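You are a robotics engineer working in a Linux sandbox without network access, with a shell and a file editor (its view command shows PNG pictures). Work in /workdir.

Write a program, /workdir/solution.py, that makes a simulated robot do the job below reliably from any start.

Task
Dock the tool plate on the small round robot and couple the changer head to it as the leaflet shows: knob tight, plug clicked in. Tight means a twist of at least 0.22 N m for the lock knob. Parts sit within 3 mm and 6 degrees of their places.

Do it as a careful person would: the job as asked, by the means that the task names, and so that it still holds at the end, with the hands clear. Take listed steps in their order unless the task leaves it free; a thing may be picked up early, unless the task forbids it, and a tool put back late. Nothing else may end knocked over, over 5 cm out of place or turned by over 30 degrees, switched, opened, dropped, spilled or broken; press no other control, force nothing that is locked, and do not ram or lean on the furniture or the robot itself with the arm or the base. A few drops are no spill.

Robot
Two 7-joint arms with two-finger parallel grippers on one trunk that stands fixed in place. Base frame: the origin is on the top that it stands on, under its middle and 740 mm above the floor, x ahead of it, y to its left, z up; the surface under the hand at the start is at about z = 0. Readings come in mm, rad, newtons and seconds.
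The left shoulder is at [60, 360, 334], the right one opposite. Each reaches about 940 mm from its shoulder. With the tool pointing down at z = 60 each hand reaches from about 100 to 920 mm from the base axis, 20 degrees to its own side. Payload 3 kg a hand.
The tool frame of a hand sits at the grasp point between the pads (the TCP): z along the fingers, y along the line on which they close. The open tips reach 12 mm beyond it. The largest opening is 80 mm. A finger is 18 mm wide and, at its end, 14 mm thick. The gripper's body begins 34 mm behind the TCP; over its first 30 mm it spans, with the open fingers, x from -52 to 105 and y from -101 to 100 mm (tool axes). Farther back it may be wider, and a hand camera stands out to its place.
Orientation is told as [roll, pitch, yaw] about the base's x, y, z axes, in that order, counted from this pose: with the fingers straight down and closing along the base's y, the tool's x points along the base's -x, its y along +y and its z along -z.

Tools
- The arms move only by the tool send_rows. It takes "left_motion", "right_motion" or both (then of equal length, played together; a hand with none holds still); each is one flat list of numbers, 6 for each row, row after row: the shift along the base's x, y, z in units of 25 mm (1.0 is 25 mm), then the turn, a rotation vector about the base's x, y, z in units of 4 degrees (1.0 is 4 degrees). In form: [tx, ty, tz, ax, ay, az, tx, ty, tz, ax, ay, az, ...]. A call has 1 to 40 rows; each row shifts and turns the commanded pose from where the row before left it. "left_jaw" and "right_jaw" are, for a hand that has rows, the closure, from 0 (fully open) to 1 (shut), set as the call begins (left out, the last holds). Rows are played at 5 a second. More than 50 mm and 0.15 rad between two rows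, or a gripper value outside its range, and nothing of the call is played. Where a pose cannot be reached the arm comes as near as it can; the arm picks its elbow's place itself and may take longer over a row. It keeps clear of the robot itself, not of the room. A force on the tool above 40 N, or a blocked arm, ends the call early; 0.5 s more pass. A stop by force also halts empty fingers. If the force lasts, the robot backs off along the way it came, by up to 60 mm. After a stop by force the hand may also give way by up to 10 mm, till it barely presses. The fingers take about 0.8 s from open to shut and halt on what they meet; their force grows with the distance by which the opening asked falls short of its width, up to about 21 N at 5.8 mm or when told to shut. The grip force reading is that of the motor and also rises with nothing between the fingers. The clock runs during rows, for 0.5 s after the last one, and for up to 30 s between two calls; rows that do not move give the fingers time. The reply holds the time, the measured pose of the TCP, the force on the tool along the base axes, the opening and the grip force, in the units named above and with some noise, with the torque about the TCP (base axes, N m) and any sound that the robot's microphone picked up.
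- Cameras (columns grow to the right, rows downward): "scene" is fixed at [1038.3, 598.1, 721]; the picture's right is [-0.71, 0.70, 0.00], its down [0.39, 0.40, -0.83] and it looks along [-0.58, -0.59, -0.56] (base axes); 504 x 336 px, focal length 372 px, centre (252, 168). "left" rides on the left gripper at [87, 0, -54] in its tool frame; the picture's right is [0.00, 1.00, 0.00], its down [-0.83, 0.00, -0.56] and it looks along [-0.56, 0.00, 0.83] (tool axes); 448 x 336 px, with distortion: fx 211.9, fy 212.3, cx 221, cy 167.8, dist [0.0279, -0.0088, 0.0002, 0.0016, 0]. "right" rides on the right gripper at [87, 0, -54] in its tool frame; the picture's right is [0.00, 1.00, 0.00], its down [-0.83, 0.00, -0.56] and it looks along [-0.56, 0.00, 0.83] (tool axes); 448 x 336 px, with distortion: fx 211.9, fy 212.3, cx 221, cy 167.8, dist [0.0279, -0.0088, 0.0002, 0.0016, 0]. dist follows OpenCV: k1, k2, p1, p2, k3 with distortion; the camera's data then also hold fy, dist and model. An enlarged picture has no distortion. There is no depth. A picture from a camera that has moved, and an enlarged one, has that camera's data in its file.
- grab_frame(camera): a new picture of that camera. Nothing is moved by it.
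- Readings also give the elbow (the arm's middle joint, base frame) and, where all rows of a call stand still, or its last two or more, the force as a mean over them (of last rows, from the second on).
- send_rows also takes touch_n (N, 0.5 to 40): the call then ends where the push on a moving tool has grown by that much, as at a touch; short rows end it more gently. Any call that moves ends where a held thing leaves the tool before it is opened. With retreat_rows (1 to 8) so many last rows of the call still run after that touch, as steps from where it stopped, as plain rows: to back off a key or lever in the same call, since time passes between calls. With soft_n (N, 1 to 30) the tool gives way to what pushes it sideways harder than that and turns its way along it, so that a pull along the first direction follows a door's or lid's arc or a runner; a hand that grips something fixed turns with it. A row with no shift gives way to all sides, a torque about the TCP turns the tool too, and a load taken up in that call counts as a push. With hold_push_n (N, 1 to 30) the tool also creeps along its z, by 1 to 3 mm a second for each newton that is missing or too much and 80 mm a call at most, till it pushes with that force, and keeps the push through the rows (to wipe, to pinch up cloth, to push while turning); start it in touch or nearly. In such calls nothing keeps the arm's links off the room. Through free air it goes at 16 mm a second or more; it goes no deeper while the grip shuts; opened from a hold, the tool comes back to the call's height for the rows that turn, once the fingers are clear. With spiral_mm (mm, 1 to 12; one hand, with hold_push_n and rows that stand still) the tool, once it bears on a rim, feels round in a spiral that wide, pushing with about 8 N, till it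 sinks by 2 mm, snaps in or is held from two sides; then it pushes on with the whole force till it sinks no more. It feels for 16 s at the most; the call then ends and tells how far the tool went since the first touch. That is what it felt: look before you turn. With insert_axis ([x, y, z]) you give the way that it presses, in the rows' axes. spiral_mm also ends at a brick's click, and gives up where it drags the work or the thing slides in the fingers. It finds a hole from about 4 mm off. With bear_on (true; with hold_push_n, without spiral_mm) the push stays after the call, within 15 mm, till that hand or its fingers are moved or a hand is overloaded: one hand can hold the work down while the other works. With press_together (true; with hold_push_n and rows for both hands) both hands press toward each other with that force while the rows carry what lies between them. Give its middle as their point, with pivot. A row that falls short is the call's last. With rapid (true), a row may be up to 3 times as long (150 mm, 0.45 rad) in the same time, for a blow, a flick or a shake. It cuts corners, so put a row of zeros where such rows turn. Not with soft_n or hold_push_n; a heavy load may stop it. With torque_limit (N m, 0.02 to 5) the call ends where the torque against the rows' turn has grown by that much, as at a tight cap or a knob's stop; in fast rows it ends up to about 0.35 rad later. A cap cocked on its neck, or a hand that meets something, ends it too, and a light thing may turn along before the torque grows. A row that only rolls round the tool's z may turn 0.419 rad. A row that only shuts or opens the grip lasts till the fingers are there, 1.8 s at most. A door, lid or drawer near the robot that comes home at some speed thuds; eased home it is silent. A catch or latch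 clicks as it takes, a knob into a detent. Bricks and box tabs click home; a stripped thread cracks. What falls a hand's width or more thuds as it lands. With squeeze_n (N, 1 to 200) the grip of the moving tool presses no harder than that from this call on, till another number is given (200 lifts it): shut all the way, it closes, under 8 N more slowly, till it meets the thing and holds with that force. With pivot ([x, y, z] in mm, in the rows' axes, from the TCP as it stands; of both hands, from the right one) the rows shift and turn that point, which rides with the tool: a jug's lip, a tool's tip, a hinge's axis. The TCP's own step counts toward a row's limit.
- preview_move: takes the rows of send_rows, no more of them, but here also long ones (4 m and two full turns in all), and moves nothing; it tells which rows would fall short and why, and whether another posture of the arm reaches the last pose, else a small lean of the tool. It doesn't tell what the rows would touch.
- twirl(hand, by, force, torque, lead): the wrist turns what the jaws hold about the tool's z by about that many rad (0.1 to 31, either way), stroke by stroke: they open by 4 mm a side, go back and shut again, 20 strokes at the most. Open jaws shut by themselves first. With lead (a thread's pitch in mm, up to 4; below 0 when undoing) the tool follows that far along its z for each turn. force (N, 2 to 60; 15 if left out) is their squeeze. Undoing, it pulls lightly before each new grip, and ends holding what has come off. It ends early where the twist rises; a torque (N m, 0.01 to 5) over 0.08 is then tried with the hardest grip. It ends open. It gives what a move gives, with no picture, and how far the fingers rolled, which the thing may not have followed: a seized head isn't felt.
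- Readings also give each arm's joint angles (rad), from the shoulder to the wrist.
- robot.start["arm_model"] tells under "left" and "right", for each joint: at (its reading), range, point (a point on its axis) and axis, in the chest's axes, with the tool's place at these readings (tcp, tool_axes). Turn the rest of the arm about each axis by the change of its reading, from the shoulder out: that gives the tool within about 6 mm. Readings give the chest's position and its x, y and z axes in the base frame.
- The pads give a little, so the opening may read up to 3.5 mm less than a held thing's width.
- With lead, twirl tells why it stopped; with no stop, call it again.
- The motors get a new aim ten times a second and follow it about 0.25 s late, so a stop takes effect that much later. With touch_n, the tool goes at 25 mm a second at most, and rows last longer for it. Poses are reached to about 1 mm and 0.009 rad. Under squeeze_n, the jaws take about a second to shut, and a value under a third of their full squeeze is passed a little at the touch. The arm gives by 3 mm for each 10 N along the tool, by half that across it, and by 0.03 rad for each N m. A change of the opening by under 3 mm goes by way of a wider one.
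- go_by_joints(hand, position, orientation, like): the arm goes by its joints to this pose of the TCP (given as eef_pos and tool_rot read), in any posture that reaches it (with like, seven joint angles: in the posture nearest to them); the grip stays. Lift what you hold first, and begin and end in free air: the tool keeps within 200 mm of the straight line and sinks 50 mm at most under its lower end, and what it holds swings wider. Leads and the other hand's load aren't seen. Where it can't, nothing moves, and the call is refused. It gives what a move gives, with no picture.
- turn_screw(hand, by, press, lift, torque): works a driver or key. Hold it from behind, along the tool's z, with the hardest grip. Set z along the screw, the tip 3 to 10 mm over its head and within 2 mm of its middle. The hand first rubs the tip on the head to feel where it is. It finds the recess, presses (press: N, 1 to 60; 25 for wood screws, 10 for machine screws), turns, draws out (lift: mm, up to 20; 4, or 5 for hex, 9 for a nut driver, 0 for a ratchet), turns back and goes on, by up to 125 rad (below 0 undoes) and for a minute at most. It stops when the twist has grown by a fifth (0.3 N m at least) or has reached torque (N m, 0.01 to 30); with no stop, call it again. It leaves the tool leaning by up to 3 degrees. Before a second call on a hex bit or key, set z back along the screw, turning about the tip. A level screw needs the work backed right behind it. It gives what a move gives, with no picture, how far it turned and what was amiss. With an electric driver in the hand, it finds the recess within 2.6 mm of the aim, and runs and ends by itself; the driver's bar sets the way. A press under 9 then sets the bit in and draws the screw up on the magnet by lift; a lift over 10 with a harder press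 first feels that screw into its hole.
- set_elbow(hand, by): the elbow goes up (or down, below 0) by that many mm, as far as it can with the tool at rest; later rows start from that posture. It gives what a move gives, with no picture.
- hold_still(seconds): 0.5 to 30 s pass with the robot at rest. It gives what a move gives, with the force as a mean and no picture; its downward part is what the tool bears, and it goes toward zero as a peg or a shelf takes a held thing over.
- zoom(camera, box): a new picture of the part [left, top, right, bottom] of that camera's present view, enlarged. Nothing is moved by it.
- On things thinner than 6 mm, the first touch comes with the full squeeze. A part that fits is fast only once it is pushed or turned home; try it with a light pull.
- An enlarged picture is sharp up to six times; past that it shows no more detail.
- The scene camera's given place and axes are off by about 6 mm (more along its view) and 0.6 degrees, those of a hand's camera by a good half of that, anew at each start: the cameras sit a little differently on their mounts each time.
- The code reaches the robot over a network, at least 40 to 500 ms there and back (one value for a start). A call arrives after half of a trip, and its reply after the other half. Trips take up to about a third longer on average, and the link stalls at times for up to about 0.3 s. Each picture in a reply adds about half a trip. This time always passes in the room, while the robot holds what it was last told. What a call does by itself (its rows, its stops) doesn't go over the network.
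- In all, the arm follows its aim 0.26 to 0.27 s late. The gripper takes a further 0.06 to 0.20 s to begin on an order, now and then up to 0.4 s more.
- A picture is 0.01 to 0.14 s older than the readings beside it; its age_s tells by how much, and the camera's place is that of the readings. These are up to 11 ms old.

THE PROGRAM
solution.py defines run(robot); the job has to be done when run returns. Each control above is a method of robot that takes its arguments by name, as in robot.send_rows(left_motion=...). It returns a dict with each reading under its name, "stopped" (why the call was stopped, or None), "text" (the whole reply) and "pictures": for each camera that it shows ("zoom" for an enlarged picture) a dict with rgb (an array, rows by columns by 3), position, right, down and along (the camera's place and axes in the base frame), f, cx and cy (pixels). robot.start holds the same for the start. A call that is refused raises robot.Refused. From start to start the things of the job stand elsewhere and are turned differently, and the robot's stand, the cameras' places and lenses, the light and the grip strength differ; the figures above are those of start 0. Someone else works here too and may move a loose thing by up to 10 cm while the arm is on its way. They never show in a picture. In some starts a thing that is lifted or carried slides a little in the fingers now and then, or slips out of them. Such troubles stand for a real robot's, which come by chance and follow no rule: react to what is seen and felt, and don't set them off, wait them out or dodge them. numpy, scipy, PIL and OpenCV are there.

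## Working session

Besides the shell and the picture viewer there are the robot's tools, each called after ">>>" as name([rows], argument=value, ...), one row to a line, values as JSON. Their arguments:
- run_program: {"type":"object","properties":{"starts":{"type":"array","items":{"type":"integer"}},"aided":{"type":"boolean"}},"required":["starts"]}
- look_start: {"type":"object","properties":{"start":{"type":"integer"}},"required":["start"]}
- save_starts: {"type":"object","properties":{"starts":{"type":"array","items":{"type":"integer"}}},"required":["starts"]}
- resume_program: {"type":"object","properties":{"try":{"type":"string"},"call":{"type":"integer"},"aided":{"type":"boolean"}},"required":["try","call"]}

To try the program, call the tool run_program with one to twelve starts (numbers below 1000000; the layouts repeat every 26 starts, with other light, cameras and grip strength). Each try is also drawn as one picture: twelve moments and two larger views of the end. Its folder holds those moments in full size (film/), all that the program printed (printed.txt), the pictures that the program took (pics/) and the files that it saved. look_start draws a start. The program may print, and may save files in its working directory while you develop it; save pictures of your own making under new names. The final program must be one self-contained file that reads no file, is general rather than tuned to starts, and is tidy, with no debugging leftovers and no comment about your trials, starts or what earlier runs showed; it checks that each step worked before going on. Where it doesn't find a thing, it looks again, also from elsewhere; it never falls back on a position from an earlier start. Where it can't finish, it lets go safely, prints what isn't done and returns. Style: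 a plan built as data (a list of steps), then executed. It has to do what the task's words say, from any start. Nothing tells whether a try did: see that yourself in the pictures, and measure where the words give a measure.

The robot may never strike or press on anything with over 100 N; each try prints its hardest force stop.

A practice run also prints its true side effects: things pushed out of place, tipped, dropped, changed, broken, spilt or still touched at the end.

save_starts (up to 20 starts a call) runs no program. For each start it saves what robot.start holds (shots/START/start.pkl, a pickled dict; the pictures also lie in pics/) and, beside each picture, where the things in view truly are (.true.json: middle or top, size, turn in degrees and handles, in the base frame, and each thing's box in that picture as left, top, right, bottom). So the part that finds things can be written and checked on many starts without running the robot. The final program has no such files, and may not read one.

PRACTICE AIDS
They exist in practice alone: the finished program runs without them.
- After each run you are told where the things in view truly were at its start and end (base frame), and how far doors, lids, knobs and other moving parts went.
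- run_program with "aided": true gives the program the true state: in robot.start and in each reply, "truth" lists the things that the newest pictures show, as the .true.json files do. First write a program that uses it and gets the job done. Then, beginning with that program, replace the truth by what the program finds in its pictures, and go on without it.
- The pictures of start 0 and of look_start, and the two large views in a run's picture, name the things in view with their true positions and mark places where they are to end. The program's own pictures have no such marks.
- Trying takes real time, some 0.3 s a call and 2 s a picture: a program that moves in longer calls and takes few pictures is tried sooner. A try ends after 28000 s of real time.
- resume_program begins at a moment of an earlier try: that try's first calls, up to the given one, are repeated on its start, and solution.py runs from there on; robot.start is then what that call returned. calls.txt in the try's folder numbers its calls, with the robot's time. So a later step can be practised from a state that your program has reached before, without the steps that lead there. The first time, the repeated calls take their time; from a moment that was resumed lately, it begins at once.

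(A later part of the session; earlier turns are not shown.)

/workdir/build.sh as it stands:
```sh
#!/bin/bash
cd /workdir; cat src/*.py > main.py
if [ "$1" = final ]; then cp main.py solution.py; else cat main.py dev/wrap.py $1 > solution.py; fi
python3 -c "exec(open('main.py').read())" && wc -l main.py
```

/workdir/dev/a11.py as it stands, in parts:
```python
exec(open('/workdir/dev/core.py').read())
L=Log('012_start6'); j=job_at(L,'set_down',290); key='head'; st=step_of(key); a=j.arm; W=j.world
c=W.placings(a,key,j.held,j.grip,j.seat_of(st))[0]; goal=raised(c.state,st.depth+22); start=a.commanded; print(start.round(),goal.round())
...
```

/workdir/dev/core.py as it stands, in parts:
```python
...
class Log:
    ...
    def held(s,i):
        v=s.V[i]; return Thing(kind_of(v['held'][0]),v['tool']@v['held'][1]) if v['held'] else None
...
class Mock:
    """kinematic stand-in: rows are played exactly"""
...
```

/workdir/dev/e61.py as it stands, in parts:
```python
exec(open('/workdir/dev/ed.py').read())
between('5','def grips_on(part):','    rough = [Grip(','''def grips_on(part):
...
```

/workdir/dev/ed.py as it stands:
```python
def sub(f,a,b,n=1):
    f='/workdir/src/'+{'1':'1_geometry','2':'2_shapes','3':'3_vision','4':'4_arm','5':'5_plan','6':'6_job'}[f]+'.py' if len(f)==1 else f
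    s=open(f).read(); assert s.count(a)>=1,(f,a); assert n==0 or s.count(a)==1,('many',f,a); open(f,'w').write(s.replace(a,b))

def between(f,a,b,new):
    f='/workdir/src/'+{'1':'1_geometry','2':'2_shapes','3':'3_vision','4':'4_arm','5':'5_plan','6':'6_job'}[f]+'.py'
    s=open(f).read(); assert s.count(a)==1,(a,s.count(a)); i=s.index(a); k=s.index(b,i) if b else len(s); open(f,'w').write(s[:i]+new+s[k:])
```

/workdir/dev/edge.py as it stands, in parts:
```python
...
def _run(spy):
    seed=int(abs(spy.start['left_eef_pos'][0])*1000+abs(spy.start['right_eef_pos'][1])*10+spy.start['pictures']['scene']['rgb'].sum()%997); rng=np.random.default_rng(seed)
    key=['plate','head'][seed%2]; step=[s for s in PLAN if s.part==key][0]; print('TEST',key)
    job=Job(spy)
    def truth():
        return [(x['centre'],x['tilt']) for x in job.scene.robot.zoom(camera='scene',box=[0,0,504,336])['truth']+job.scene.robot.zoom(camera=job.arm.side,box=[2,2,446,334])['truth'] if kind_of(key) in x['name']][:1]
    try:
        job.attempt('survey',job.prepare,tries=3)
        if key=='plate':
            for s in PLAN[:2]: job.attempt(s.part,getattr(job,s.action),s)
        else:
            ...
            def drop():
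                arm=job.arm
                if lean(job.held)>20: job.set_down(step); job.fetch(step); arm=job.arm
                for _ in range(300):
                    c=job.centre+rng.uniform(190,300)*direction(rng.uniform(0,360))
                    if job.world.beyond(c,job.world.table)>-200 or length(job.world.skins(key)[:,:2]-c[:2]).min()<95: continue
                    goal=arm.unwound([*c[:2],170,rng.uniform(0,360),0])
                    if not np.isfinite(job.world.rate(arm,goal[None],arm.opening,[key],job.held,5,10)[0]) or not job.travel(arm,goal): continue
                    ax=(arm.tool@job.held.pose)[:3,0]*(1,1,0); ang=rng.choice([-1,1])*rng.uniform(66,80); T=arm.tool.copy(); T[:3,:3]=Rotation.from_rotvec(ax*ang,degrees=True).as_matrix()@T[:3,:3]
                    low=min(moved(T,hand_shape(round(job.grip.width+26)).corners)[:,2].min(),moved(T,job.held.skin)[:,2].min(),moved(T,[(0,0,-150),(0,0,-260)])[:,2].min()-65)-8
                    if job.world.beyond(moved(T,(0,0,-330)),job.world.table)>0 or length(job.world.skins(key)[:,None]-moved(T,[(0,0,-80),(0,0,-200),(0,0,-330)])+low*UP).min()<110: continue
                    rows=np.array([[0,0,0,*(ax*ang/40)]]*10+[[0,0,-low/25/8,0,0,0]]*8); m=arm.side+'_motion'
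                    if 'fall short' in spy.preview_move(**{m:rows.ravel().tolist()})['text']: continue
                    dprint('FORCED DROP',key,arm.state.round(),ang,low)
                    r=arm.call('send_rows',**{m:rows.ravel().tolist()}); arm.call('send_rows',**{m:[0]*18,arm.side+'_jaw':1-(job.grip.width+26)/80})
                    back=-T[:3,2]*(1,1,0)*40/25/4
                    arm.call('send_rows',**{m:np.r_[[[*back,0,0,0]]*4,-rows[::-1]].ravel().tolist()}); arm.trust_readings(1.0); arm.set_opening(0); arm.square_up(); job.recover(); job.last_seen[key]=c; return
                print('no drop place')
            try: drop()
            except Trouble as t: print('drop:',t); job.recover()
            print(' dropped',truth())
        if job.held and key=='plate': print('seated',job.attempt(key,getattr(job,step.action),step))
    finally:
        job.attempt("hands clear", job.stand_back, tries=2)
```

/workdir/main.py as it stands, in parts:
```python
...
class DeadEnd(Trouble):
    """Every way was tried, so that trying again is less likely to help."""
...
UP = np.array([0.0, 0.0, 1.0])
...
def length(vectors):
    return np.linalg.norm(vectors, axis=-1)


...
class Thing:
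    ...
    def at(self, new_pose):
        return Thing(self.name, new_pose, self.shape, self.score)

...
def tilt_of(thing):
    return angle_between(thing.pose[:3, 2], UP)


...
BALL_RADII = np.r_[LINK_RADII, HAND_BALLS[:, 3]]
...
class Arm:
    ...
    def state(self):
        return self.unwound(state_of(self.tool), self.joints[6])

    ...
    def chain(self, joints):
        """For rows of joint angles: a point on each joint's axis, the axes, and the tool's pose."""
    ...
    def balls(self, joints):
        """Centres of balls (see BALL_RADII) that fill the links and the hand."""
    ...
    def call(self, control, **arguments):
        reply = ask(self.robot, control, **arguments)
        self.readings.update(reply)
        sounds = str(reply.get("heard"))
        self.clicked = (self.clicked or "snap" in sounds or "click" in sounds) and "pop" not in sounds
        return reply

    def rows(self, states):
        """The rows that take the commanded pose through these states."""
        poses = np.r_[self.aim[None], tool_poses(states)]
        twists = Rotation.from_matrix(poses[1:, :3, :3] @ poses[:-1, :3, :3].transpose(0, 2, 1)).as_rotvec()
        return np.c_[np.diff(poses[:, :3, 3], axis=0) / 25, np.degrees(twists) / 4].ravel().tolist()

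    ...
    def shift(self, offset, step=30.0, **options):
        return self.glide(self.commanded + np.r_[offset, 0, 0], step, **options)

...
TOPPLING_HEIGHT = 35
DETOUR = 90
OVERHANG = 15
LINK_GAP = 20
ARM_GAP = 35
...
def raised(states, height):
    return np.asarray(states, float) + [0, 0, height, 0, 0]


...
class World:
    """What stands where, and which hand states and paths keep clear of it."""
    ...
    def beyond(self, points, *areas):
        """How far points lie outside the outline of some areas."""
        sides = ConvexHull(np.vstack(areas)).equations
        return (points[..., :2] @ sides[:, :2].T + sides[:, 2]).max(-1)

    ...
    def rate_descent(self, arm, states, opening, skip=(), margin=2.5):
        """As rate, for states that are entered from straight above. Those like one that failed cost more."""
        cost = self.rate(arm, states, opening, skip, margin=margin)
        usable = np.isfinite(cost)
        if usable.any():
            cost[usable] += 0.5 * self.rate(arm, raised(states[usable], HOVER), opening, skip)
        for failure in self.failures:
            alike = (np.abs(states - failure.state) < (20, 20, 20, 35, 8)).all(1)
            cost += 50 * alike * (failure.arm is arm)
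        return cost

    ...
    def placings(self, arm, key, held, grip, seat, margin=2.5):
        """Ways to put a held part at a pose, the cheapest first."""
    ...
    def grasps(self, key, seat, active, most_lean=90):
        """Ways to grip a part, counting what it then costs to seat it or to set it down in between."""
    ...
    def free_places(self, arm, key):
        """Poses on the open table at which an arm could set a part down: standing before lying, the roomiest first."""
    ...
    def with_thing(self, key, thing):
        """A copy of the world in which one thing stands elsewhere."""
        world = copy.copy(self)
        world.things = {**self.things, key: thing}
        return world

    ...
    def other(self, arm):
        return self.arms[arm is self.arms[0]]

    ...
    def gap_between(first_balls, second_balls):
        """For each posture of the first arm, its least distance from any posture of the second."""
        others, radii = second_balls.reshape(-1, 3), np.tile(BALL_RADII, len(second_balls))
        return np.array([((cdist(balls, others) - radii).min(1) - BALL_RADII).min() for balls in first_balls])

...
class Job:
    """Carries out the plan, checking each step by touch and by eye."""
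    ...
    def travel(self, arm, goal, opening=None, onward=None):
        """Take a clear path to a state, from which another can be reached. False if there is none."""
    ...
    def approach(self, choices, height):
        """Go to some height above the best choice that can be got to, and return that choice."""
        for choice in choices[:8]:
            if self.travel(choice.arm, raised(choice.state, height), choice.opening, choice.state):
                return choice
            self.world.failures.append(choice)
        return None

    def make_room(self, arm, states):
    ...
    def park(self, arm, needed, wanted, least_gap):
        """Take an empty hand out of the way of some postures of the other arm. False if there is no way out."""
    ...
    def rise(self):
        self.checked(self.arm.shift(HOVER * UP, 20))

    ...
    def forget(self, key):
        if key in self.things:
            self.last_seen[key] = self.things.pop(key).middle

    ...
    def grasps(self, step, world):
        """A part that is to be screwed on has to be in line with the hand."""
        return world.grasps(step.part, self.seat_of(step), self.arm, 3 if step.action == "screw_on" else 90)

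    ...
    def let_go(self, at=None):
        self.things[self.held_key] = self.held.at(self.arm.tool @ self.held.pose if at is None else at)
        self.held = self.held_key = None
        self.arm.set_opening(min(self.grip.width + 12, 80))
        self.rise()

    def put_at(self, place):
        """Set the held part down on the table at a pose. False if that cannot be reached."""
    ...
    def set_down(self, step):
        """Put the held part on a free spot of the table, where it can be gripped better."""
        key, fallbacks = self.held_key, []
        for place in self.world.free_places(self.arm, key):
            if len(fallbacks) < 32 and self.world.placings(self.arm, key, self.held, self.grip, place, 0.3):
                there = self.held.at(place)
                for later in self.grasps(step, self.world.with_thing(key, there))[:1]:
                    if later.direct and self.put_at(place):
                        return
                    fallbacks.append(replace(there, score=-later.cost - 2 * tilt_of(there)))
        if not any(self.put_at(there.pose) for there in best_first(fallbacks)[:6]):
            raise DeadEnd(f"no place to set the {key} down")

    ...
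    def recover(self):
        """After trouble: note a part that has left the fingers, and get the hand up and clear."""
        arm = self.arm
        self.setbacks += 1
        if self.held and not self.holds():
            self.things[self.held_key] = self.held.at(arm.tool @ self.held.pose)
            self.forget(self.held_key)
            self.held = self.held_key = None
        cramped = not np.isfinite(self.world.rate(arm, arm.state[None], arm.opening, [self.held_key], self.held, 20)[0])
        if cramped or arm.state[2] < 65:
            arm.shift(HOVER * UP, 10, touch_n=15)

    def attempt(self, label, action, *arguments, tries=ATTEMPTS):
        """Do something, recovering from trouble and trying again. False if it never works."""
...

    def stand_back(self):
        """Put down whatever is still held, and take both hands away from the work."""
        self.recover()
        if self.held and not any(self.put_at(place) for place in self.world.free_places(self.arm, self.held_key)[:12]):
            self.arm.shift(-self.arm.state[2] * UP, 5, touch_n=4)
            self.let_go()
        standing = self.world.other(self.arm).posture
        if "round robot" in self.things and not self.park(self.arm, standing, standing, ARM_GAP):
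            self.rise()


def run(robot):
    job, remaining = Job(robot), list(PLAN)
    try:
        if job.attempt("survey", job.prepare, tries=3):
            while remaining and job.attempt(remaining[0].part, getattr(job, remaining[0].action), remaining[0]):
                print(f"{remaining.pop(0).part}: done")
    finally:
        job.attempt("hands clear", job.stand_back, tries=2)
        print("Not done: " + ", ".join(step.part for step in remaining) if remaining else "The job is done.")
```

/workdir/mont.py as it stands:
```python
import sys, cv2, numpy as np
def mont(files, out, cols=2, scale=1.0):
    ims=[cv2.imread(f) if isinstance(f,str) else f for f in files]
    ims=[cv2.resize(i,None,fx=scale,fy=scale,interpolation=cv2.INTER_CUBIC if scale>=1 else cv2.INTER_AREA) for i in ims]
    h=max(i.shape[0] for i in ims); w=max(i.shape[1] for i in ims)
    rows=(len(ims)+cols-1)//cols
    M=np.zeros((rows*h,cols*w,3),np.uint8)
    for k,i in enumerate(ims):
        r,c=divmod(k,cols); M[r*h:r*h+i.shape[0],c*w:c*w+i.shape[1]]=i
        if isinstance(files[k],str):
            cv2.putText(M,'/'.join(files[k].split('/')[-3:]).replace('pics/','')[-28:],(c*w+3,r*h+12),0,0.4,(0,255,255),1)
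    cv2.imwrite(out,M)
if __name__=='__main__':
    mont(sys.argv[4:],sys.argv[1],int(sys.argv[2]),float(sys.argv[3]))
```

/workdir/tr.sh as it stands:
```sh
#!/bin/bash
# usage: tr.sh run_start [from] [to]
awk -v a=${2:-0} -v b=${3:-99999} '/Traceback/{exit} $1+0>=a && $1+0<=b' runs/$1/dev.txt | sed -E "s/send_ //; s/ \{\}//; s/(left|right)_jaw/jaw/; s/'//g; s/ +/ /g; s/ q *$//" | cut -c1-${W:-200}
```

>>> run_program(starts=[182,183,184,185,186,188,190,193], aided=true)

```text
start 182: the program ran to its end; ended at 231 s after 162 calls; force stops 0; side effects: none; picture: runs/028_start182/film.png
truly, at the start (base frame, mm): blue rest post middle [593.0, -148.0, 25.0], turned 31.0 degrees; orange rest post middle [674.0, 76.0, 25.0], turned -37.0 degrees; oval tool plate middle [169.0, 127.0, 27.0], turned 38.0 degrees; guide pin middle [820.0, -92.0, 18.0], turned -58.0 degrees; guide pin middle [481.0, -268.0, 18.0], turned 168.0 degrees; changer head middle [157.0, -74.0, 13.0], turned -146.0 degrees; lock knob middle [576.0, 35.0, 9.0], turned -46.0 degrees; code plug middle [620.0, 140.0, 22.0], turned -117.0 degrees; leaflet middle [736.0, -381.0, 133.0], turned -172.0 degrees; peg holder middle [670.0, -60.0, 9.0], turned -180.0 degrees; small round robot middle [400.0, -80.0, 50.0], turned -180.0 degrees
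truly, at the end (base frame, mm): blue rest post middle [438.0, -80.0, 113.0], turned -179.0 degrees; orange rest post middle [362.0, -80.0, 113.0], turned -37.0 degrees; oval tool plate middle [270.0, 137.0, 27.0], turned -48.0 degrees; guide pin middle [820.0, -92.0, 18.0], turned -58.0 degrees; guide pin middle [481.0, -268.0, 18.0], turned 168.0 degrees; changer head middle [157.0, -74.0, 13.0], turned -146.0 degrees; lock knob middle [576.0, 35.0, 9.0], turned -46.0 degrees; code plug middle [620.0, 140.0, 22.0], turned -117.0 degrees; small round robot middle [400.0, -80.0, 50.0], turned -180.0 degrees; peg holder middle [670.0, -60.0, 9.0], turned -180.0 degrees
TEST plate
fetch 0 True 19 s
drop: send_rows was refused: row 1 steps farther than a row can; nothing moved
 dropped [([270.0, 137.0, 27.0], 0)]
plate: send_rows was refused: row 1 steps farther than a row can; nothing moved
plate: send_rows was refused: row 1 steps farther than a row can; nothing moved
plate: send_rows was refused: row 1 steps farther than a row can; nothing moved
plate: send_rows was refused: row 1 steps farther than a row can; nothing moved
plate: send_rows was refused: row 1 steps farther than a row can; nothing moved
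plate: send_rows was refused: row 1 steps farther than a row can; nothing moved
fetch 1 False 0 s
hands clear: send_rows was refused: row 1 steps farther than a row can; nothing moved
hands clear: send_rows was refused: row 1 steps farther than a row can; nothing moved
cpu 75 s 276 MB

start 183: the program ran to its end; ended at 573 s after 293 calls; force stops 0; side effects: none; picture: runs/028_start183/film.png
truly, at the start (base frame, mm): blue rest post middle [644.0, -184.0, 25.0], turned -22.0 degrees; orange rest post middle [423.0, 132.0, 25.0], turned -151.0 degrees; oval tool plate middle [304.0, 142.0, 27.0], turned 1.0 degrees; guide pin middle [566.0, -172.0, 18.0], turned 156.0 degrees; guide pin middle [723.0, -195.0, 18.0], turned -159.0 degrees; changer head middle [173.0, -98.0, 13.0], turned 96.0 degrees; lock knob middle [584.0, 135.0, 9.0], turned -164.0 degrees; code plug middle [722.0, -145.0, 22.0], turned 74.0 degrees; leaflet middle [580.0, -390.0, 133.0], turned 176.0 degrees; peg holder middle [670.0, -60.0, 9.0], turned -180.0 degrees; small round robot middle [400.0, -80.0, 50.0], turned -180.0 degrees
truly, at the end (base frame, mm): blue rest post middle [438.0, -80.0, 113.0], turned 84.0 degrees; orange rest post middle [362.0, -80.0, 113.0], turned -137.0 degrees; oval tool plate middle [400.0, -80.0, 151.0], turned -180.0 degrees; guide pin middle [566.0, -172.0, 18.0], turned 156.0 degrees; guide pin middle [723.0, -195.0, 18.0], turned -159.0 degrees; changer head middle [173.0, -98.0, 13.0], turned 96.0 degrees; lock knob middle [584.0, 135.0, 9.0], turned -164.0 degrees; code plug middle [722.0, -145.0, 22.0], turned 74.0 degrees; small round robot middle [400.0, -80.0, 50.0], turned 180.0 degrees; peg holder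 middle [670.0, -60.0, 9.0], turned -180.0 degrees; leaflet middle [580.0, -390.0, 133.0], turned 176.0 degrees
TEST plate
fetch 0 True 18 s
no drop place
 dropped [([470.0, 146.0, 161.0], 0)]
fetch 1 True 0 s
 dropped [([394.0, 175.0, 27.0], 0)]
fetch 2 True 28 s
 dropped [([354.0, 182.0, 27.0], 0)]
fetch 3 True 33 s
seated True
cpu 101 s 285 MB

start 184: the program ran to its end; ended at 523 s after 337 calls; force stops 0; side effects: none; picture: runs/028_start184/film.png
truly, at the start (base frame, mm): blue rest post middle [525.0, 357.0, 25.0], turned -151.0 degrees; orange rest post middle [241.0, 66.0, 25.0], turned -159.0 degrees; oval tool plate middle [348.0, -291.0, 27.0], turned -128.0 degrees; guide pin middle [498.0, 124.0, 18.0], turned 18.0 degrees; guide pin middle [343.0, 352.0, 18.0], turned 138.0 degrees; changer head middle [575.0, -292.0, 13.0], turned -57.0 degrees; lock knob middle [144.0, 34.0, 9.0], turned 85.0 degrees; code plug middle [551.0, 134.0, 22.0], turned -10.0 degrees; small round robot middle [430.0, -50.0, 50.0], turned -90.0 degrees; peg holder middle [410.0, 220.0, 9.0], turned -90.0 degrees; leaflet middle [715.0, 309.0, 133.0], turned -93.0 degrees
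truly, at the end (base frame, mm): blue rest post middle [430.0, -12.0, 113.0], turned -61.0 degrees; orange rest post middle [430.0, -88.0, 113.0], turned 171.0 degrees; oval tool plate middle [430.0, -51.0, 151.0], turned -89.0 degrees; guide pin middle [498.0, 124.0, 18.0], turned 18.0 degrees; guide pin middle [343.0, 352.0, 18.0], turned 138.0 degrees; changer head middle [575.0, -292.0, 13.0], turned -57.0 degrees; lock knob middle [144.0, 34.0, 9.0], turned 85.0 degrees; code plug middle [551.0, 134.0, 22.0], turned -10.0 degrees; small round robot middle [430.0, -50.0, 50.0], turned -90.0 degrees; peg holder middle [410.0, 220.0, 9.0], turned -90.0 degrees
TEST plate
fetch 0 True 11 s
drop: the plate has left the fingers
 dropped [([603.0, -110.0, 27.0], 0)]
fetch 1 True 26 s
drop: stopped in row 3 (left hand): the arm was blocked (arm near the other arm); the commanded pose is now the measured one
 dropped [([208.0, -243.0, 217.0], 0)]
fetch 2 True 0 s
 dropped [([129.0, -196.0, 27.0], 0)]
fetch 3 True 33 s
seated True
cpu 101 s 277 MB

start 185: the program ran to its end; ended at 470 s after 298 calls; force stops 0; side effects: none; picture: runs/028_start185/film.png
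truly, at the start (base frame, mm): blue rest post middle [689.0, 96.0, 25.0], turned -78.0 degrees; orange rest post middle [754.0, -186.0, 25.0], turned -28.0 degrees; oval tool plate middle [507.0, 152.0, 27.0], turned -153.0 degrees; guide pin middle [757.0, -137.0, 18.0], turned -165.0 degrees; guide pin middle [776.0, 49.0, 18.0], turned -31.0 degrees; changer head middle [269.0, -46.0, 13.0], turned 54.0 degrees; lock knob middle [672.0, -208.0, 9.0], turned 147.0 degrees; code plug middle [620.0, 123.0, 22.0], turned -131.0 degrees; small round robot middle [500.0, -80.0, 50.0], turned -180.0 degrees; leaflet middle [741.0, -386.0, 133.0], turned -173.0 degrees; peg holder middle [770.0, -60.0, 9.0], turned -180.0 degrees
truly, at the end (base frame, mm): blue rest post middle [538.0, -80.0, 113.0], turned 27.0 degrees; orange rest post middle [462.0, -80.0, 113.0], turned 122.0 degrees; oval tool plate middle [501.0, -80.0, 151.0], turned 180.0 degrees; guide pin middle [757.0, -137.0, 18.0], turned -165.0 degrees; guide pin middle [776.0, 49.0, 18.0], turned -31.0 degrees; changer head middle [269.0, -46.0, 13.0], turned 54.0 degrees; lock knob middle [672.0, -208.0, 9.0], turned 147.0 degrees; code plug middle [620.0, 123.0, 22.0], turned -131.0 degrees; small round robot middle [500.0, -80.0, 50.0], turned -180.0 degrees; peg holder middle [770.0, -60.0, 9.0], turned -180.0 degrees; leaflet middle [741.0, -386.0, 133.0], turned -173.0 degrees
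TEST plate
fetch 0 True 18 s
drop: the plate has left the fingers
 dropped [([381.0, -311.0, 27.0], 0)]
plate: stopped in row 1 (left hand): the held thing left the tool; the commanded pose is now the measured one
fetch 1 True 40 s
drop: the plate has left the fingers
 dropped [([464.0, 159.0, 27.0], 0)]
fetch 2 True 30 s
drop: the plate has left the fingers
 dropped [([308.0, -224.0, 28.0], 0)]
plate: the plate has left the fingers
plate: stopped in row 1 (left hand): the held thing left the tool; the commanded pose is now the measured one
fetch 3 True 72 s
seated True
cpu 108 s 279 MB

start 186: the program ran to its end; ended at 512 s after 289 calls; force stops 0; side effects: none; picture: runs/028_start186/film.png
truly, at the start (base frame, mm): blue rest post middle [499.0, -17.0, 25.0], turned -69.0 degrees; orange rest post middle [173.0, -120.0, 25.0], turned 177.0 degrees; oval tool plate middle [320.0, -400.0, 27.0], turned -75.0 degrees; guide pin middle [252.0, 43.0, 18.0], turned 161.0 degrees; guide pin middle [490.0, 146.0, 18.0], turned 177.0 degrees; changer head middle [489.0, -487.0, 13.0], turned -37.0 degrees; lock knob middle [150.0, -192.0, 9.0], turned 64.0 degrees; code plug middle [440.0, 59.0, 22.0], turned 35.0 degrees; leaflet middle [669.0, -50.0, 133.0], turned -103.0 degrees; small round robot middle [380.0, -200.0, 50.0], turned -90.0 degrees; peg holder middle [360.0, 70.0, 9.0], turned -90.0 degrees
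truly, at the end (base frame, mm): blue rest post middle [381.0, -162.0, 113.0], turned -9.0 degrees; orange rest post middle [380.0, -238.0, 113.0], turned 131.0 degrees; oval tool plate middle [381.0, -200.0, 151.0], turned -91.0 degrees; guide pin middle [252.0, 43.0, 18.0], turned 161.0 degrees; guide pin middle [490.0, 146.0, 18.0], turned 177.0 degrees; changer head middle [489.0, -487.0, 13.0], turned -37.0 degrees; lock knob middle [150.0, -192.0, 9.0], turned 64.0 degrees; code plug middle [440.0, 59.0, 22.0], turned 35.0 degrees; small round robot middle [380.0, -200.0, 50.0], turned -90.0 degrees; peg holder middle [360.0, 70.0, 9.0], turned -90.0 degrees; leaflet middle [669.0, -50.0, 133.0], turned -103.0 degrees
TEST plate
fetch 0 True 22 s
 dropped [([607.0, -347.0, 27.0], 90)]
fetch 1 True 33 s
no drop place
 dropped [([565.0, -383.0, 161.0], 0)]
fetch 2 True 0 s
 dropped [([518.0, -340.0, 27.0], 0)]
fetch 3 True 28 s
seated True
cpu 107 s 284 MB

start 188: the program ran to its end; ended at 469 s after 311 calls; force stops 0; side effects: cd head is still touched; picture: runs/028_start188/film.png
truly, at the start (base frame, mm): blue rest post middle [528.0, 149.0, 25.0], turned 42.0 degrees; orange rest post middle [584.0, 134.0, 25.0], turned -162.0 degrees; oval tool plate middle [303.0, 128.0, 27.0], turned -48.0 degrees; guide pin middle [436.0, 181.0, 18.0], turned 73.0 degrees; guide pin middle [504.0, -251.0, 18.0], turned -110.0 degrees; changer head middle [135.0, -28.0, 13.0], turned -49.0 degrees; lock knob middle [777.0, 31.0, 9.0], turned 134.0 degrees; code plug middle [592.0, 24.0, 22.0], turned 24.0 degrees; leaflet middle [763.0, -359.0, 133.0], turned 171.0 degrees; small round robot middle [400.0, -80.0, 50.0], turned -180.0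 degrees; peg holder middle [670.0, -60.0, 9.0], turned -180.0 degrees
truly, at the end (base frame, mm): blue rest post middle [528.0, 149.0, 25.0], turned 42.0 degrees; orange rest post middle [584.0, 134.0, 25.0], turned -162.0 degrees; oval tool plate middle [303.0, 128.0, 27.0], turned -48.0 degrees; guide pin middle [436.0, 181.0, 18.0], turned 73.0 degrees; guide pin middle [504.0, -251.0, 18.0], turned -110.0 degrees; changer head middle [237.0, -256.0, 167.0], turned 130.0 degrees; lock knob middle [777.0, 31.0, 9.0], turned 134.0 degrees; code plug middle [592.0, 24.0, 22.0], turned 24.0 degrees; small round robot middle [400.0, -80.0, 50.0], turned -180.0 degrees
TEST head
fetch 0 True 38 s
drop: stopped in row 3 (left hand): the arm was blocked (arm near the other arm); the commanded pose is now the measured one
 dropped [([240.0, -268.0, 166.0], 0)]
fetch 1 True 0 s
drop: stopped in row 14 (left hand): the arm was blocked (arm near the other arm); the commanded pose is now the measured one
 dropped [([230.0, -288.0, 168.0], 0)]
fetch 2 True 0 s
drop: stopped in row 18 (left hand): the arm was blocked (arm near the other arm); the commanded pose is now the measured one
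 dropped [([237.0, -256.0, 167.0], 0)]
fetch 3 True 0 s
hands clear: stopped in row 2 (left hand): the arm was blocked (arm near the other arm); the commanded pose is now the measured one
hands clear: stopped in row 2 (left hand): the arm was blocked (arm near the other arm); the commanded pose is now the measured one
cpu 88 s 275 MB

start 190: the program ran to its end; ended at 378 s after 233 calls; force stops 0; side effects: none; picture: runs/028_start190/film.png
truly, at the start (base frame, mm): blue rest post middle [703.0, 49.0, 25.0], turned -175.0 degrees; orange rest post middle [652.0, 63.0, 25.0], turned -6.0 degrees; guide pin middle [607.0, 159.0, 18.0], turned 51.0 degrees; guide pin middle [585.0, -160.0, 18.0], turned -63.0 degrees; changer head middle [241.0, 162.0, 13.0], turned -32.0 degrees; lock knob middle [808.0, -144.0, 9.0], turned -52.0 degrees; code plug middle [515.0, 92.0, 22.0], turned 132.0 degrees; leaflet middle [645.0, -350.0, 133.0], turned 178.0 degrees; peg holder middle [670.0, -60.0, 9.0], turned -180.0 degrees; small round robot middle [400.0, -80.0, 50.0], turned -180.0 degrees
truly, at the end (base frame, mm): blue rest post middle [438.0, -80.0, 113.0], turned -85.0 degrees; orange rest post middle [362.0, -80.0, 113.0], turned -22.0 degrees; oval tool plate middle [400.0, -80.0, 151.0], turned -180.0 degrees; guide pin middle [607.0, 159.0, 18.0], turned 51.0 degrees; guide pin middle [585.0, -160.0, 18.0], turned -63.0 degrees; changer head middle [241.0, 162.0, 13.0], turned -32.0 degrees; lock knob middle [808.0, -144.0, 9.0], turned -52.0 degrees; code plug middle [515.0, 92.0, 22.0], turned 132.0 degrees; small round robot middle [400.0, -80.0, 50.0], turned 180.0 degrees; peg holder middle [670.0, -60.0, 9.0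], turned -180.0 degrees; leaflet middle [645.0, -350.0, 133.0], turned 178.0 degrees
TEST plate
fetch 0 True 13 s
drop: the plate has left the fingers
 dropped [([173.0, 15.0, 27.0], 0)]
fetch 1 True 25 s
drop: the plate has left the fingers
 dropped [([215.0, -182.0, 27.0], 0)]
fetch 2 True 27 s
drop: stopped in row 3 (left hand): the arm was blocked (arm near the other arm); the commanded pose is now the measured one
 dropped [([207.0, -246.0, 216.0], 0)]
fetch 3 True 0 s
seated True
cpu 91 s 280 MB

start 193: the program ran to its end; ended at 313 s after 207 calls; force stops 0; side effects: none; picture: runs/028_start193/film.png
truly, at the start (base frame, mm): blue rest post middle [488.0, 12.0, 25.0], turned 21.0 degrees; oval tool plate middle [285.0, -425.0, 27.0], turned -69.0 degrees; guide pin middle [255.0, -225.0, 18.0], turned -56.0 degrees; changer head middle [540.0, -367.0, 13.0], turned 10.0 degrees; lock knob middle [266.0, -23.0, 9.0], turned -102.0 degrees; code plug middle [537.0, 142.0, 22.0], turned -144.0 degrees; leaflet middle [706.0, 68.0, 133.0], turned -85.0 degrees; small round robot middle [430.0, -150.0, 50.0], turned -90.0 degrees; peg holder middle [410.0, 120.0, 9.0], turned -90.0 degrees
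truly, at the end (base frame, mm): blue rest post middle [430.0, -112.0, 113.0], turned -10.0 degrees; orange rest post middle [430.0, -188.0, 113.0], turned -23.0 degrees; oval tool plate middle [431.0, -150.0, 151.0], turned -90.0 degrees; guide pin middle [174.0, 73.0, 18.0], turned 18.0 degrees; guide pin middle [255.0, -225.0, 18.0], turned -56.0 degrees; changer head middle [540.0, -367.0, 13.0], turned 10.0 degrees; lock knob middle [266.0, -23.0, 9.0], turned -102.0 degrees; code plug middle [537.0, 142.0, 22.0], turned -144.0 degrees; small round robot middle [430.0, -150.0, 50.0], turned -90.0 degrees; leaflet middle [706.0, 68.0, 133.0], turned -85.0 degrees
TEST plate
fetch 0 True 20 s
drop: the plate has left the fingers
 dropped [([338.0, -489.0, 27.0], 0)]
fetch 1 True 29 s
no drop place
 dropped [([666.0, -243.0, 160.0], 15)]
fetch 2 True 0 s
drop: the plate has left the fingers
 dropped [([670.0, -249.0, 27.0], 0)]
fetch 3 True 29 s
seated True
cpu 107 s 277 MB
```

```bash
cd /workdir; W=210 ./tr.sh 028_start188 | awk '/=> approach/{f=1} f' | grep -v " pic " | sed -n '1,200p' | grep -n -E "park|blocked|stand_back|recover|approach|go_by" | cut -c1-220 | head -40
```

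```text
1: 97.4 => approach left c29 [136.0, -30.0, 16.0, -229.0, 0.0] w54 dTrue cpu 0.3
18: 113.2 park right 35
23: 131.8 park right 35
25: 133.4 go_by r 0 {hand: right, position: [605.2552040390788, -161.48982180977848, 470.33], orientation: [0.0012003627007268758, -0.000599272934340922, -1.221210493936901], like: [0.3491029636997705, 0.058478997
28: 143.7 park right 35
30: 145.7 go_by r 0 {hand: right, position: [561.2463139364821, -70.44000000000001, 470.03000000000003], orientation: [0.0005996211320417055, -0.0006003784125037104, -1.047737865509339], like: [0.523809336918288, 
32: 150.0 park right 35
35: 158.0 park right 35
37: 159.8 go_by r 0 {hand: right, position: [504.3940439063051, 12.491769532734951, 469.58], orientation: [0.0005995786388519608, -0.0009002803066053833, -0.8730646076974378], like: [0.6976872678134853, 0.05682843
39: 163.1 park right 35
40: 163.1 park right -31.660723792456608
42: 167.9 go_by r 0 {hand: right, position: [532.7054050121019, -277.10421230391137, 469.46], orientation: [0.0008997417270778518, 0.0027000823987566314, -1.3961872169696523], like: [0.17220122348316702, -0.256992
44: 169.2 park right 35
45: 169.2 park right -79.46856707415905
48: 171.5 park right 35
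50: 173.9 go_by r 0 {hand: right, position: [462.1415397290459, -250.6310665958555, 470.0936], orientation: [-0.0008996808778072296, -0.0008214752492192723, -1.3954675561294556], like: [0.2655669459910326, -0.4506
52: 176.7 go_by r 0 {hand: right, position: [504.2740439063051, 13.541769532734957, 470.03000000000003], orientation: [-0.0014999645892268543, 0.00030017589560538127, -0.8727647131261462], like: [0.698797002648042
54: 184.2 park right 35
57: 194.6 park right 35
60: 202.7 park right 35
62: 205.2 go_by r 0 {hand: right, position: [563.4363139364822, -70.74000000000002, 468.86], orientation: [0.0006011517240015474, -0.001499538207506701, -1.0465372380122133], like: [0.5217813631953734, 0.059197935
64: 210.0 park right 35
68: 217.7 park right 35
71: 226.0 park right 35
73: 227.8 go_by r 0 {hand: right, position: [561.9963139364821, -69.66000000000001, 470.27], orientation: [0.0002999998987898156, -3.99257232164274e-07, -1.048338285811001], like: [0.5241223359588841, 0.0572363009
75: 231.6 park right 35
76: 231.6 r 3 [595.7, -139.7, 472.6] [0.2, 0.1, -67.7] F [0.5, 0.3, 0.0] w 80.4 q row 3 (left hand): the arm was blocked (arm near the other arm); the commanded pose is now the measured one [stops so far: 1]
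77: 233.5 TROUBLE park stopped in row 3 (left hand): the arm was blocked (arm near the other arm); the commanded pose is now the measured one
78: 233.5 recover
79: 233.5 park right 35
81: 235.2 go_by r 0 {hand: right, position: [562.6563139364821, -68.97000000000003, 470.15], orientation: [0.0006013816212737666, -0.0017995381467363902, -1.046537028941596], like: [0.5251960232134535, 0.060237319
84: 240.6 park right 35
86: 241.9 go_by r 0 {hand: right, position: [562.0563139364821, -69.72000000000003, 469.73], orientation: [0.0006009216731610589, -0.0011995382684646394, -1.0465374472516493], like: [0.5243904105420973, 0.05716279
88: 245.9 park right 35
91: 248.6 park right 35
93: 250.4 go_by r 0 {hand: right, position: [475.7845356715714, -119.75, 470.0], orientation: [0.0012000205878083259, -0.0002999169162178905, -1.0471378658672048], like: [0.5237843513845043, -0.2561525969661322, -
95: 252.8 park right 35
98: 256.5 park right 35
101: 261.5 go_by l 0 {hand: left, position: [147.4617422062552, -162.407087499303, 170.1212], orientation: [2.891507282498651e-07, -0.00045327339158007796, 2.7951275962693605], like: [1.1244012629844617, 0.19683511
102: 262.8 go_by l 0 {hand: left, position: [147.4617422062552, -162.407087499303, 170.1212], orientation: [2.891507282498651e-07, -0.00045327339158007796, 2.7951275962693605], like: [1.4063160707420204, 0.18903253
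```

```bash
cd /workdir; W=190 ./tr.sh 028_start186 | awk '/FORCED/{f=1} f' | grep -v " pic " | sed -n '8,62p' | grep -E "=>|TROUBLE|set_down|let_go|TOUCH"
```

```text
 292.3 => inspect plate@[600.5, -321.9, 26.8] y14.6 t90.0 s0.86 cpu 2.0
 292.3 => find cpu 6.1
 304.8 => approach right c16 [610.0, -358.0, 27.0, 105.0, -25.0] w8 dTrue cpu 0.8
 304.8 => look_again plate@[600.6, -321.3, 26.8] y14.6 t90.0 s0.84 cpu 0.4
 309.2 => look_again plate@[600.5, -321.6, 26.8] y14.5 t90.0 s0.75 cpu 0.3
 316.5 => fetch cpu 7.9
 316.5 set_down plate
 326.9 => approach right c6 [543.0, -363.0, 37.0, -90.0, 65.0] wNone dTrue cpu 0.8
 326.9 => look_in_hand plate@[-33.3, -0.5, 15.9] y-89.9 t115.3 s0.92 lean 64.7 cpu 1.1
 326.9 r 18 {touch_n: 3} [542.9, -361.1, 36.8] [0.1, 64.9, -90.5] F [-0.1, 0.0, -0.2] w 7.0 q [-0.1, 0.7, -0.2, 2.1, 1.2, 1.4, 0.3] TOUCH 
 332.6 let_go 
 340.1 => approach right c13 [543.0, -363.0, 36.0, -0.0, 0.0] w8 dTrue cpu 0.2
 340.1 => look_again plate@[542.9, -361.7, 0.0] y179.9 t0.0 s0.83 cpu 0.2
 344.2 => look_again plate@[543.0, -361.6, 0.0] y180.0 t0.0 s0.79 cpu 0.2
```

```bash
cd /workdir; cat > dev/a64.py <<'E'
exec(open('/workdir/dev/core.py').read())
import os
lows=[]
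for d in sorted(glob.glob('runs/02[2458]_start*')):
    if not os.path.exists(d+'/log.pkl'): continue
    Lg=pickle.load(open(d+'/log.pkl','rb')); j=Job(Mock(Lg['start'])); G=[]
    for n,h,k,r in Lg['moves']:
        b=[a.balls(np.array(r[a.side+'_joint angles'])) for a in j.arms]; g=World.gap_between(b[0],b[1])[0]
        if 'other arm' in (r['stopped'] or ''): print(d,'BLOCKED at gap %.0f'%g)
        else: G.append(g)
    lows.append(round(min(G)))
print(sorted(lows))
E
python3 dev/a64.py
```

```text
runs/028_start184 BLOCKED at gap 29
runs/028_start188 BLOCKED at gap 27
runs/028_start188 BLOCKED at gap 32
runs/028_start188 BLOCKED at gap 26
runs/028_start188 BLOCKED at gap 27
runs/028_start188 BLOCKED at gap 26
runs/028_start190 BLOCKED at gap 28
[-13, -1, 2, 3, 5, 9, 11, 14, 23, 23, 23, 23, 26, 27, 29, 33, 35, 39, 41, 41, 44, 50, 50, 51, 51, 52, 54, 58, 59, 60, 61, 67, 74, 77, 78, 79, 82, 86, 87, 89, 90, 92, 103, 108]
```

```bash
cd /workdir; cat > dev/a64.py <<'E'
exec(open('/workdir/dev/core.py').read())
import os
def segs(a,q):
    p,ax,T=a.chain(np.array(q)[None]); P=[p[0,1],p[0,3],p[0,5],T[0,:3,3]]
    return [np.linspace(u,v,25) for u,v in zip(P,P[1:])]
lows=[]
for d in sorted(glob.glob('runs/0[12][2-8]_start*')):
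    if not os.path.exists(d+'/log.pkl'): continue
    Lg=pickle.load(open(d+'/log.pkl','rb'))
    if not Lg.get('moves'): continue
    j=Job(Mock(Lg['start'])); G=[]
    for n,h,k,r in Lg['moves']:
        b=[a.balls(np.array(r[a.side+'_joint angles']))[0] for a in j.arms]; D=cdist(*b)-BALL_RADII-BALL_RADII[:,None]; g=D.min()
        if g>60 and 'other arm' not in (r['stopped'] or ''): continue
        S=[segs(a,r[a.side+'_joint angles']) for a in j.arms]; M=np.array([[cdist(u,v).min() for v in S[1]] for u in S[0]])
        row=(round(g),tuple(int(x) for x in np.unravel_index(D.argmin(),D.shape)),round(M.min()),tuple(int(x) for x in np.unravel_index(M.argmin(),M.shape)))
        if 'other arm' in (r['stopped'] or ''): print(d[5:],'BLOCKED',row)
        else: G.append(row)
    if G: lows.append(min(G,key=lambda r:r[2]))
print(sorted(lows,key=lambda r:r[2])[:25])
E
python3 dev/a64.py
```

```text
028_start184 BLOCKED (29, (8, 0), 216, (2, 0))
028_start188 BLOCKED (27, (8, 0), 215, (1, 0))
028_start188 BLOCKED (32, (8, 0), 200, (1, 0))
028_start188 BLOCKED (26, (8, 0), 209, (1, 0))
028_start188 BLOCKED (27, (8, 0), 211, (1, 0))
028_start188 BLOCKED (26, (8, 0), 211, (1, 0))
028_start190 BLOCKED (28, (8, 0), 217, (2, 0))
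[(2, (12, 0), 146, (1, 2)), (29, (0, 15), 170, (0, 2)), (39, (15, 17), 175, (2, 2)), (14, (16, 17), 177, (2, 2)), (23, (0, 16), 179, (0, 2)), (14, (15, 0), 182, (2, 0)), (19, (15, 0), 183, (2, 0)), (6, (13, 10), 185, (2, 1)), (-12, (18, 7), 186, (2, 2)), (23, (8, 0), 191, (1, 0)), (27, (8, 0), 195, (1, 0)), (26, (8, 12), 197, (2, 2)), (10, (1, 16), 198, (0, 2)), (11, (7, 16), 200, (1, 2)), (12, (17, 0), 203, (2, 0)), (-1, (18, 0), 203, (2, 0)), (32, (8, 0), 204, (1, 0)), (39, (1, 14), 204, (2, 1)), (46, (17, 15), 205, (2, 2)), (41, (16, 12), 207, (2, 1)), (55, (1, 14), 208, (2, 1)), (15, (8, 0), 211, (1, 0)), (51, (13, 7), 211, (2, 2)), (6, (8, 0), 214, (1, 0)), (39, (15, 13), 214, (2, 2))]
```

```bash
cd /workdir; cat > dev/e62.py <<'E'
exec(open('/workdir/dev/ed.py').read())
sub('6','''        """Go to some height above the best choice that can be got to, and return that choice."""
        for choice in choices[:8]:
            if self.travel(choice.arm, raised(choice.state, height), choice.opening, choice.state):
                return choice
            self.world.failures.append(choice)
        return None
''','''        """Go to some height above the best choice that can be got to, and return it. The others count as failures."""
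        for choice in choices[:8]:
            self.world.failures.append(choice)
            if self.travel(choice.arm, raised(choice.state, height), choice.opening, choice.state):
                return self.world.failures.pop()
        return None
''')
sub('6','''            self.forget(self.held_key)
            self.held = self.held_key = None
''','''            self.forget(self.held_key)
            self.held = self.held_key = None
            self.world.failures.clear()
''')
sub('6','''            if len(fallbacks) < 32 and self.world.placings(self.arm, key, self.held, self.grip, place, 0.3):
                there = self.held.at(place)
                for later in self.grasps(step, self.world.with_thing(key, there))[:1]:
                    if later.direct and self.put_at(place):
                        return
                    fallbacks.append(replace(there, score=-later.cost - 2 * tilt_of(there)))
''','''            there = self.held.at(place)
            for placing in self.world.placings(self.arm, key, self.held, self.grip, place, 0.3)[:len(fallbacks) < 32]:
                for later in self.grasps(step, self.world.with_thing(key, there))[:1]:
                    if placing.cost < FAILURE_COST and later.direct and self.put_at(place):
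                        return
                    fallbacks.append(replace(there, score=-placing.cost - later.cost - 2 * tilt_of(there)))
''')
sub('6','''            there = self.held.at(place)
            for placing in self.world.placings(self.arm, key, self.held, self.grip, place, 0.3)[:len(fallbacks) < 32]:
''','''            if len(fallbacks) >= 32:
                break
            there = self.held.at(place)
            for placing in self.world.placings(self.arm, key, self.held, self.grip, place, 0.3)[:1]:
''')
sub('5','cost += 50 * alike * (failure.arm is arm)','cost += FAILURE_COST * alike * (failure.arm is arm)')
sub('5','DETOUR = 90\n','DETOUR = 90\nFAILURE_COST = 50\n')
between('6','    def stand_back(self):','def run(robot):','''    def lay_aside(self):
        """Put a part that is still held on a free spot of the table."""
        self.recover()
        if self.held and not any(self.put_at(place) for place in self.world.free_places(self.arm, self.held_key)[:12]):
            raise DeadEnd(f"no place to set the {self.held_key} down")

    def stand_back(self):
        """Lower and let go of whatever is still held, and take the hand away from the work."""
        if self.held:
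            self.arm.shift(-self.arm.state[2] * UP, 5, touch_n=4)
            self.let_go()
        standing = self.world.other(self.arm).posture
        if "round robot" in self.things and not self.park(self.arm, standing, standing, ARM_GAP):
            self.rise()


''')
sub('6','''        job.attempt("hands clear", job.stand_back, tries=2)
''','''        job.attempt("hands free", job.lay_aside, tries=3)
        job.attempt("hands clear", job.stand_back, tries=2)
''')
s=open('/workdir/dev/edge.py').read()
s=s.replace("key=['plate','head'][seed%2]","key='head'").replace("if job.world.beyond(c,job.world.table)>-200 or","if c[1]*np.sign(arm.shoulder[1])<-170 or length(c[:2])<330 or job.world.beyond(c,job.world.table)>-170 or").replace("min()<95","min()<85")
s=s.replace('job.attempt("hands clear"','job.attempt("hands free", job.lay_aside, tries=3); job.attempt("hands clear"')
s=s.replace("arm.call('send_rows',**{m:np.r_[[[*back,0,0,0]]*4,-rows[::-1]].ravel().tolist()});","arm.call('send_rows',**{m:[*back,0,0,0]*4}); arm.call('send_rows',**{m:(-rows[::-1][:8]).ravel().tolist()}); arm.call('send_rows',**{m:[0]*6}); arm.call('send_rows',**{m:(-rows[:10]).ravel().tolist()});").replace("*40/25/4","*50/25/4")
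open('/workdir/dev/edge.py','w').write(s)
E
python3 dev/e62.py; ./build.sh dev/edge.py
```

```text
2172 main.py
```

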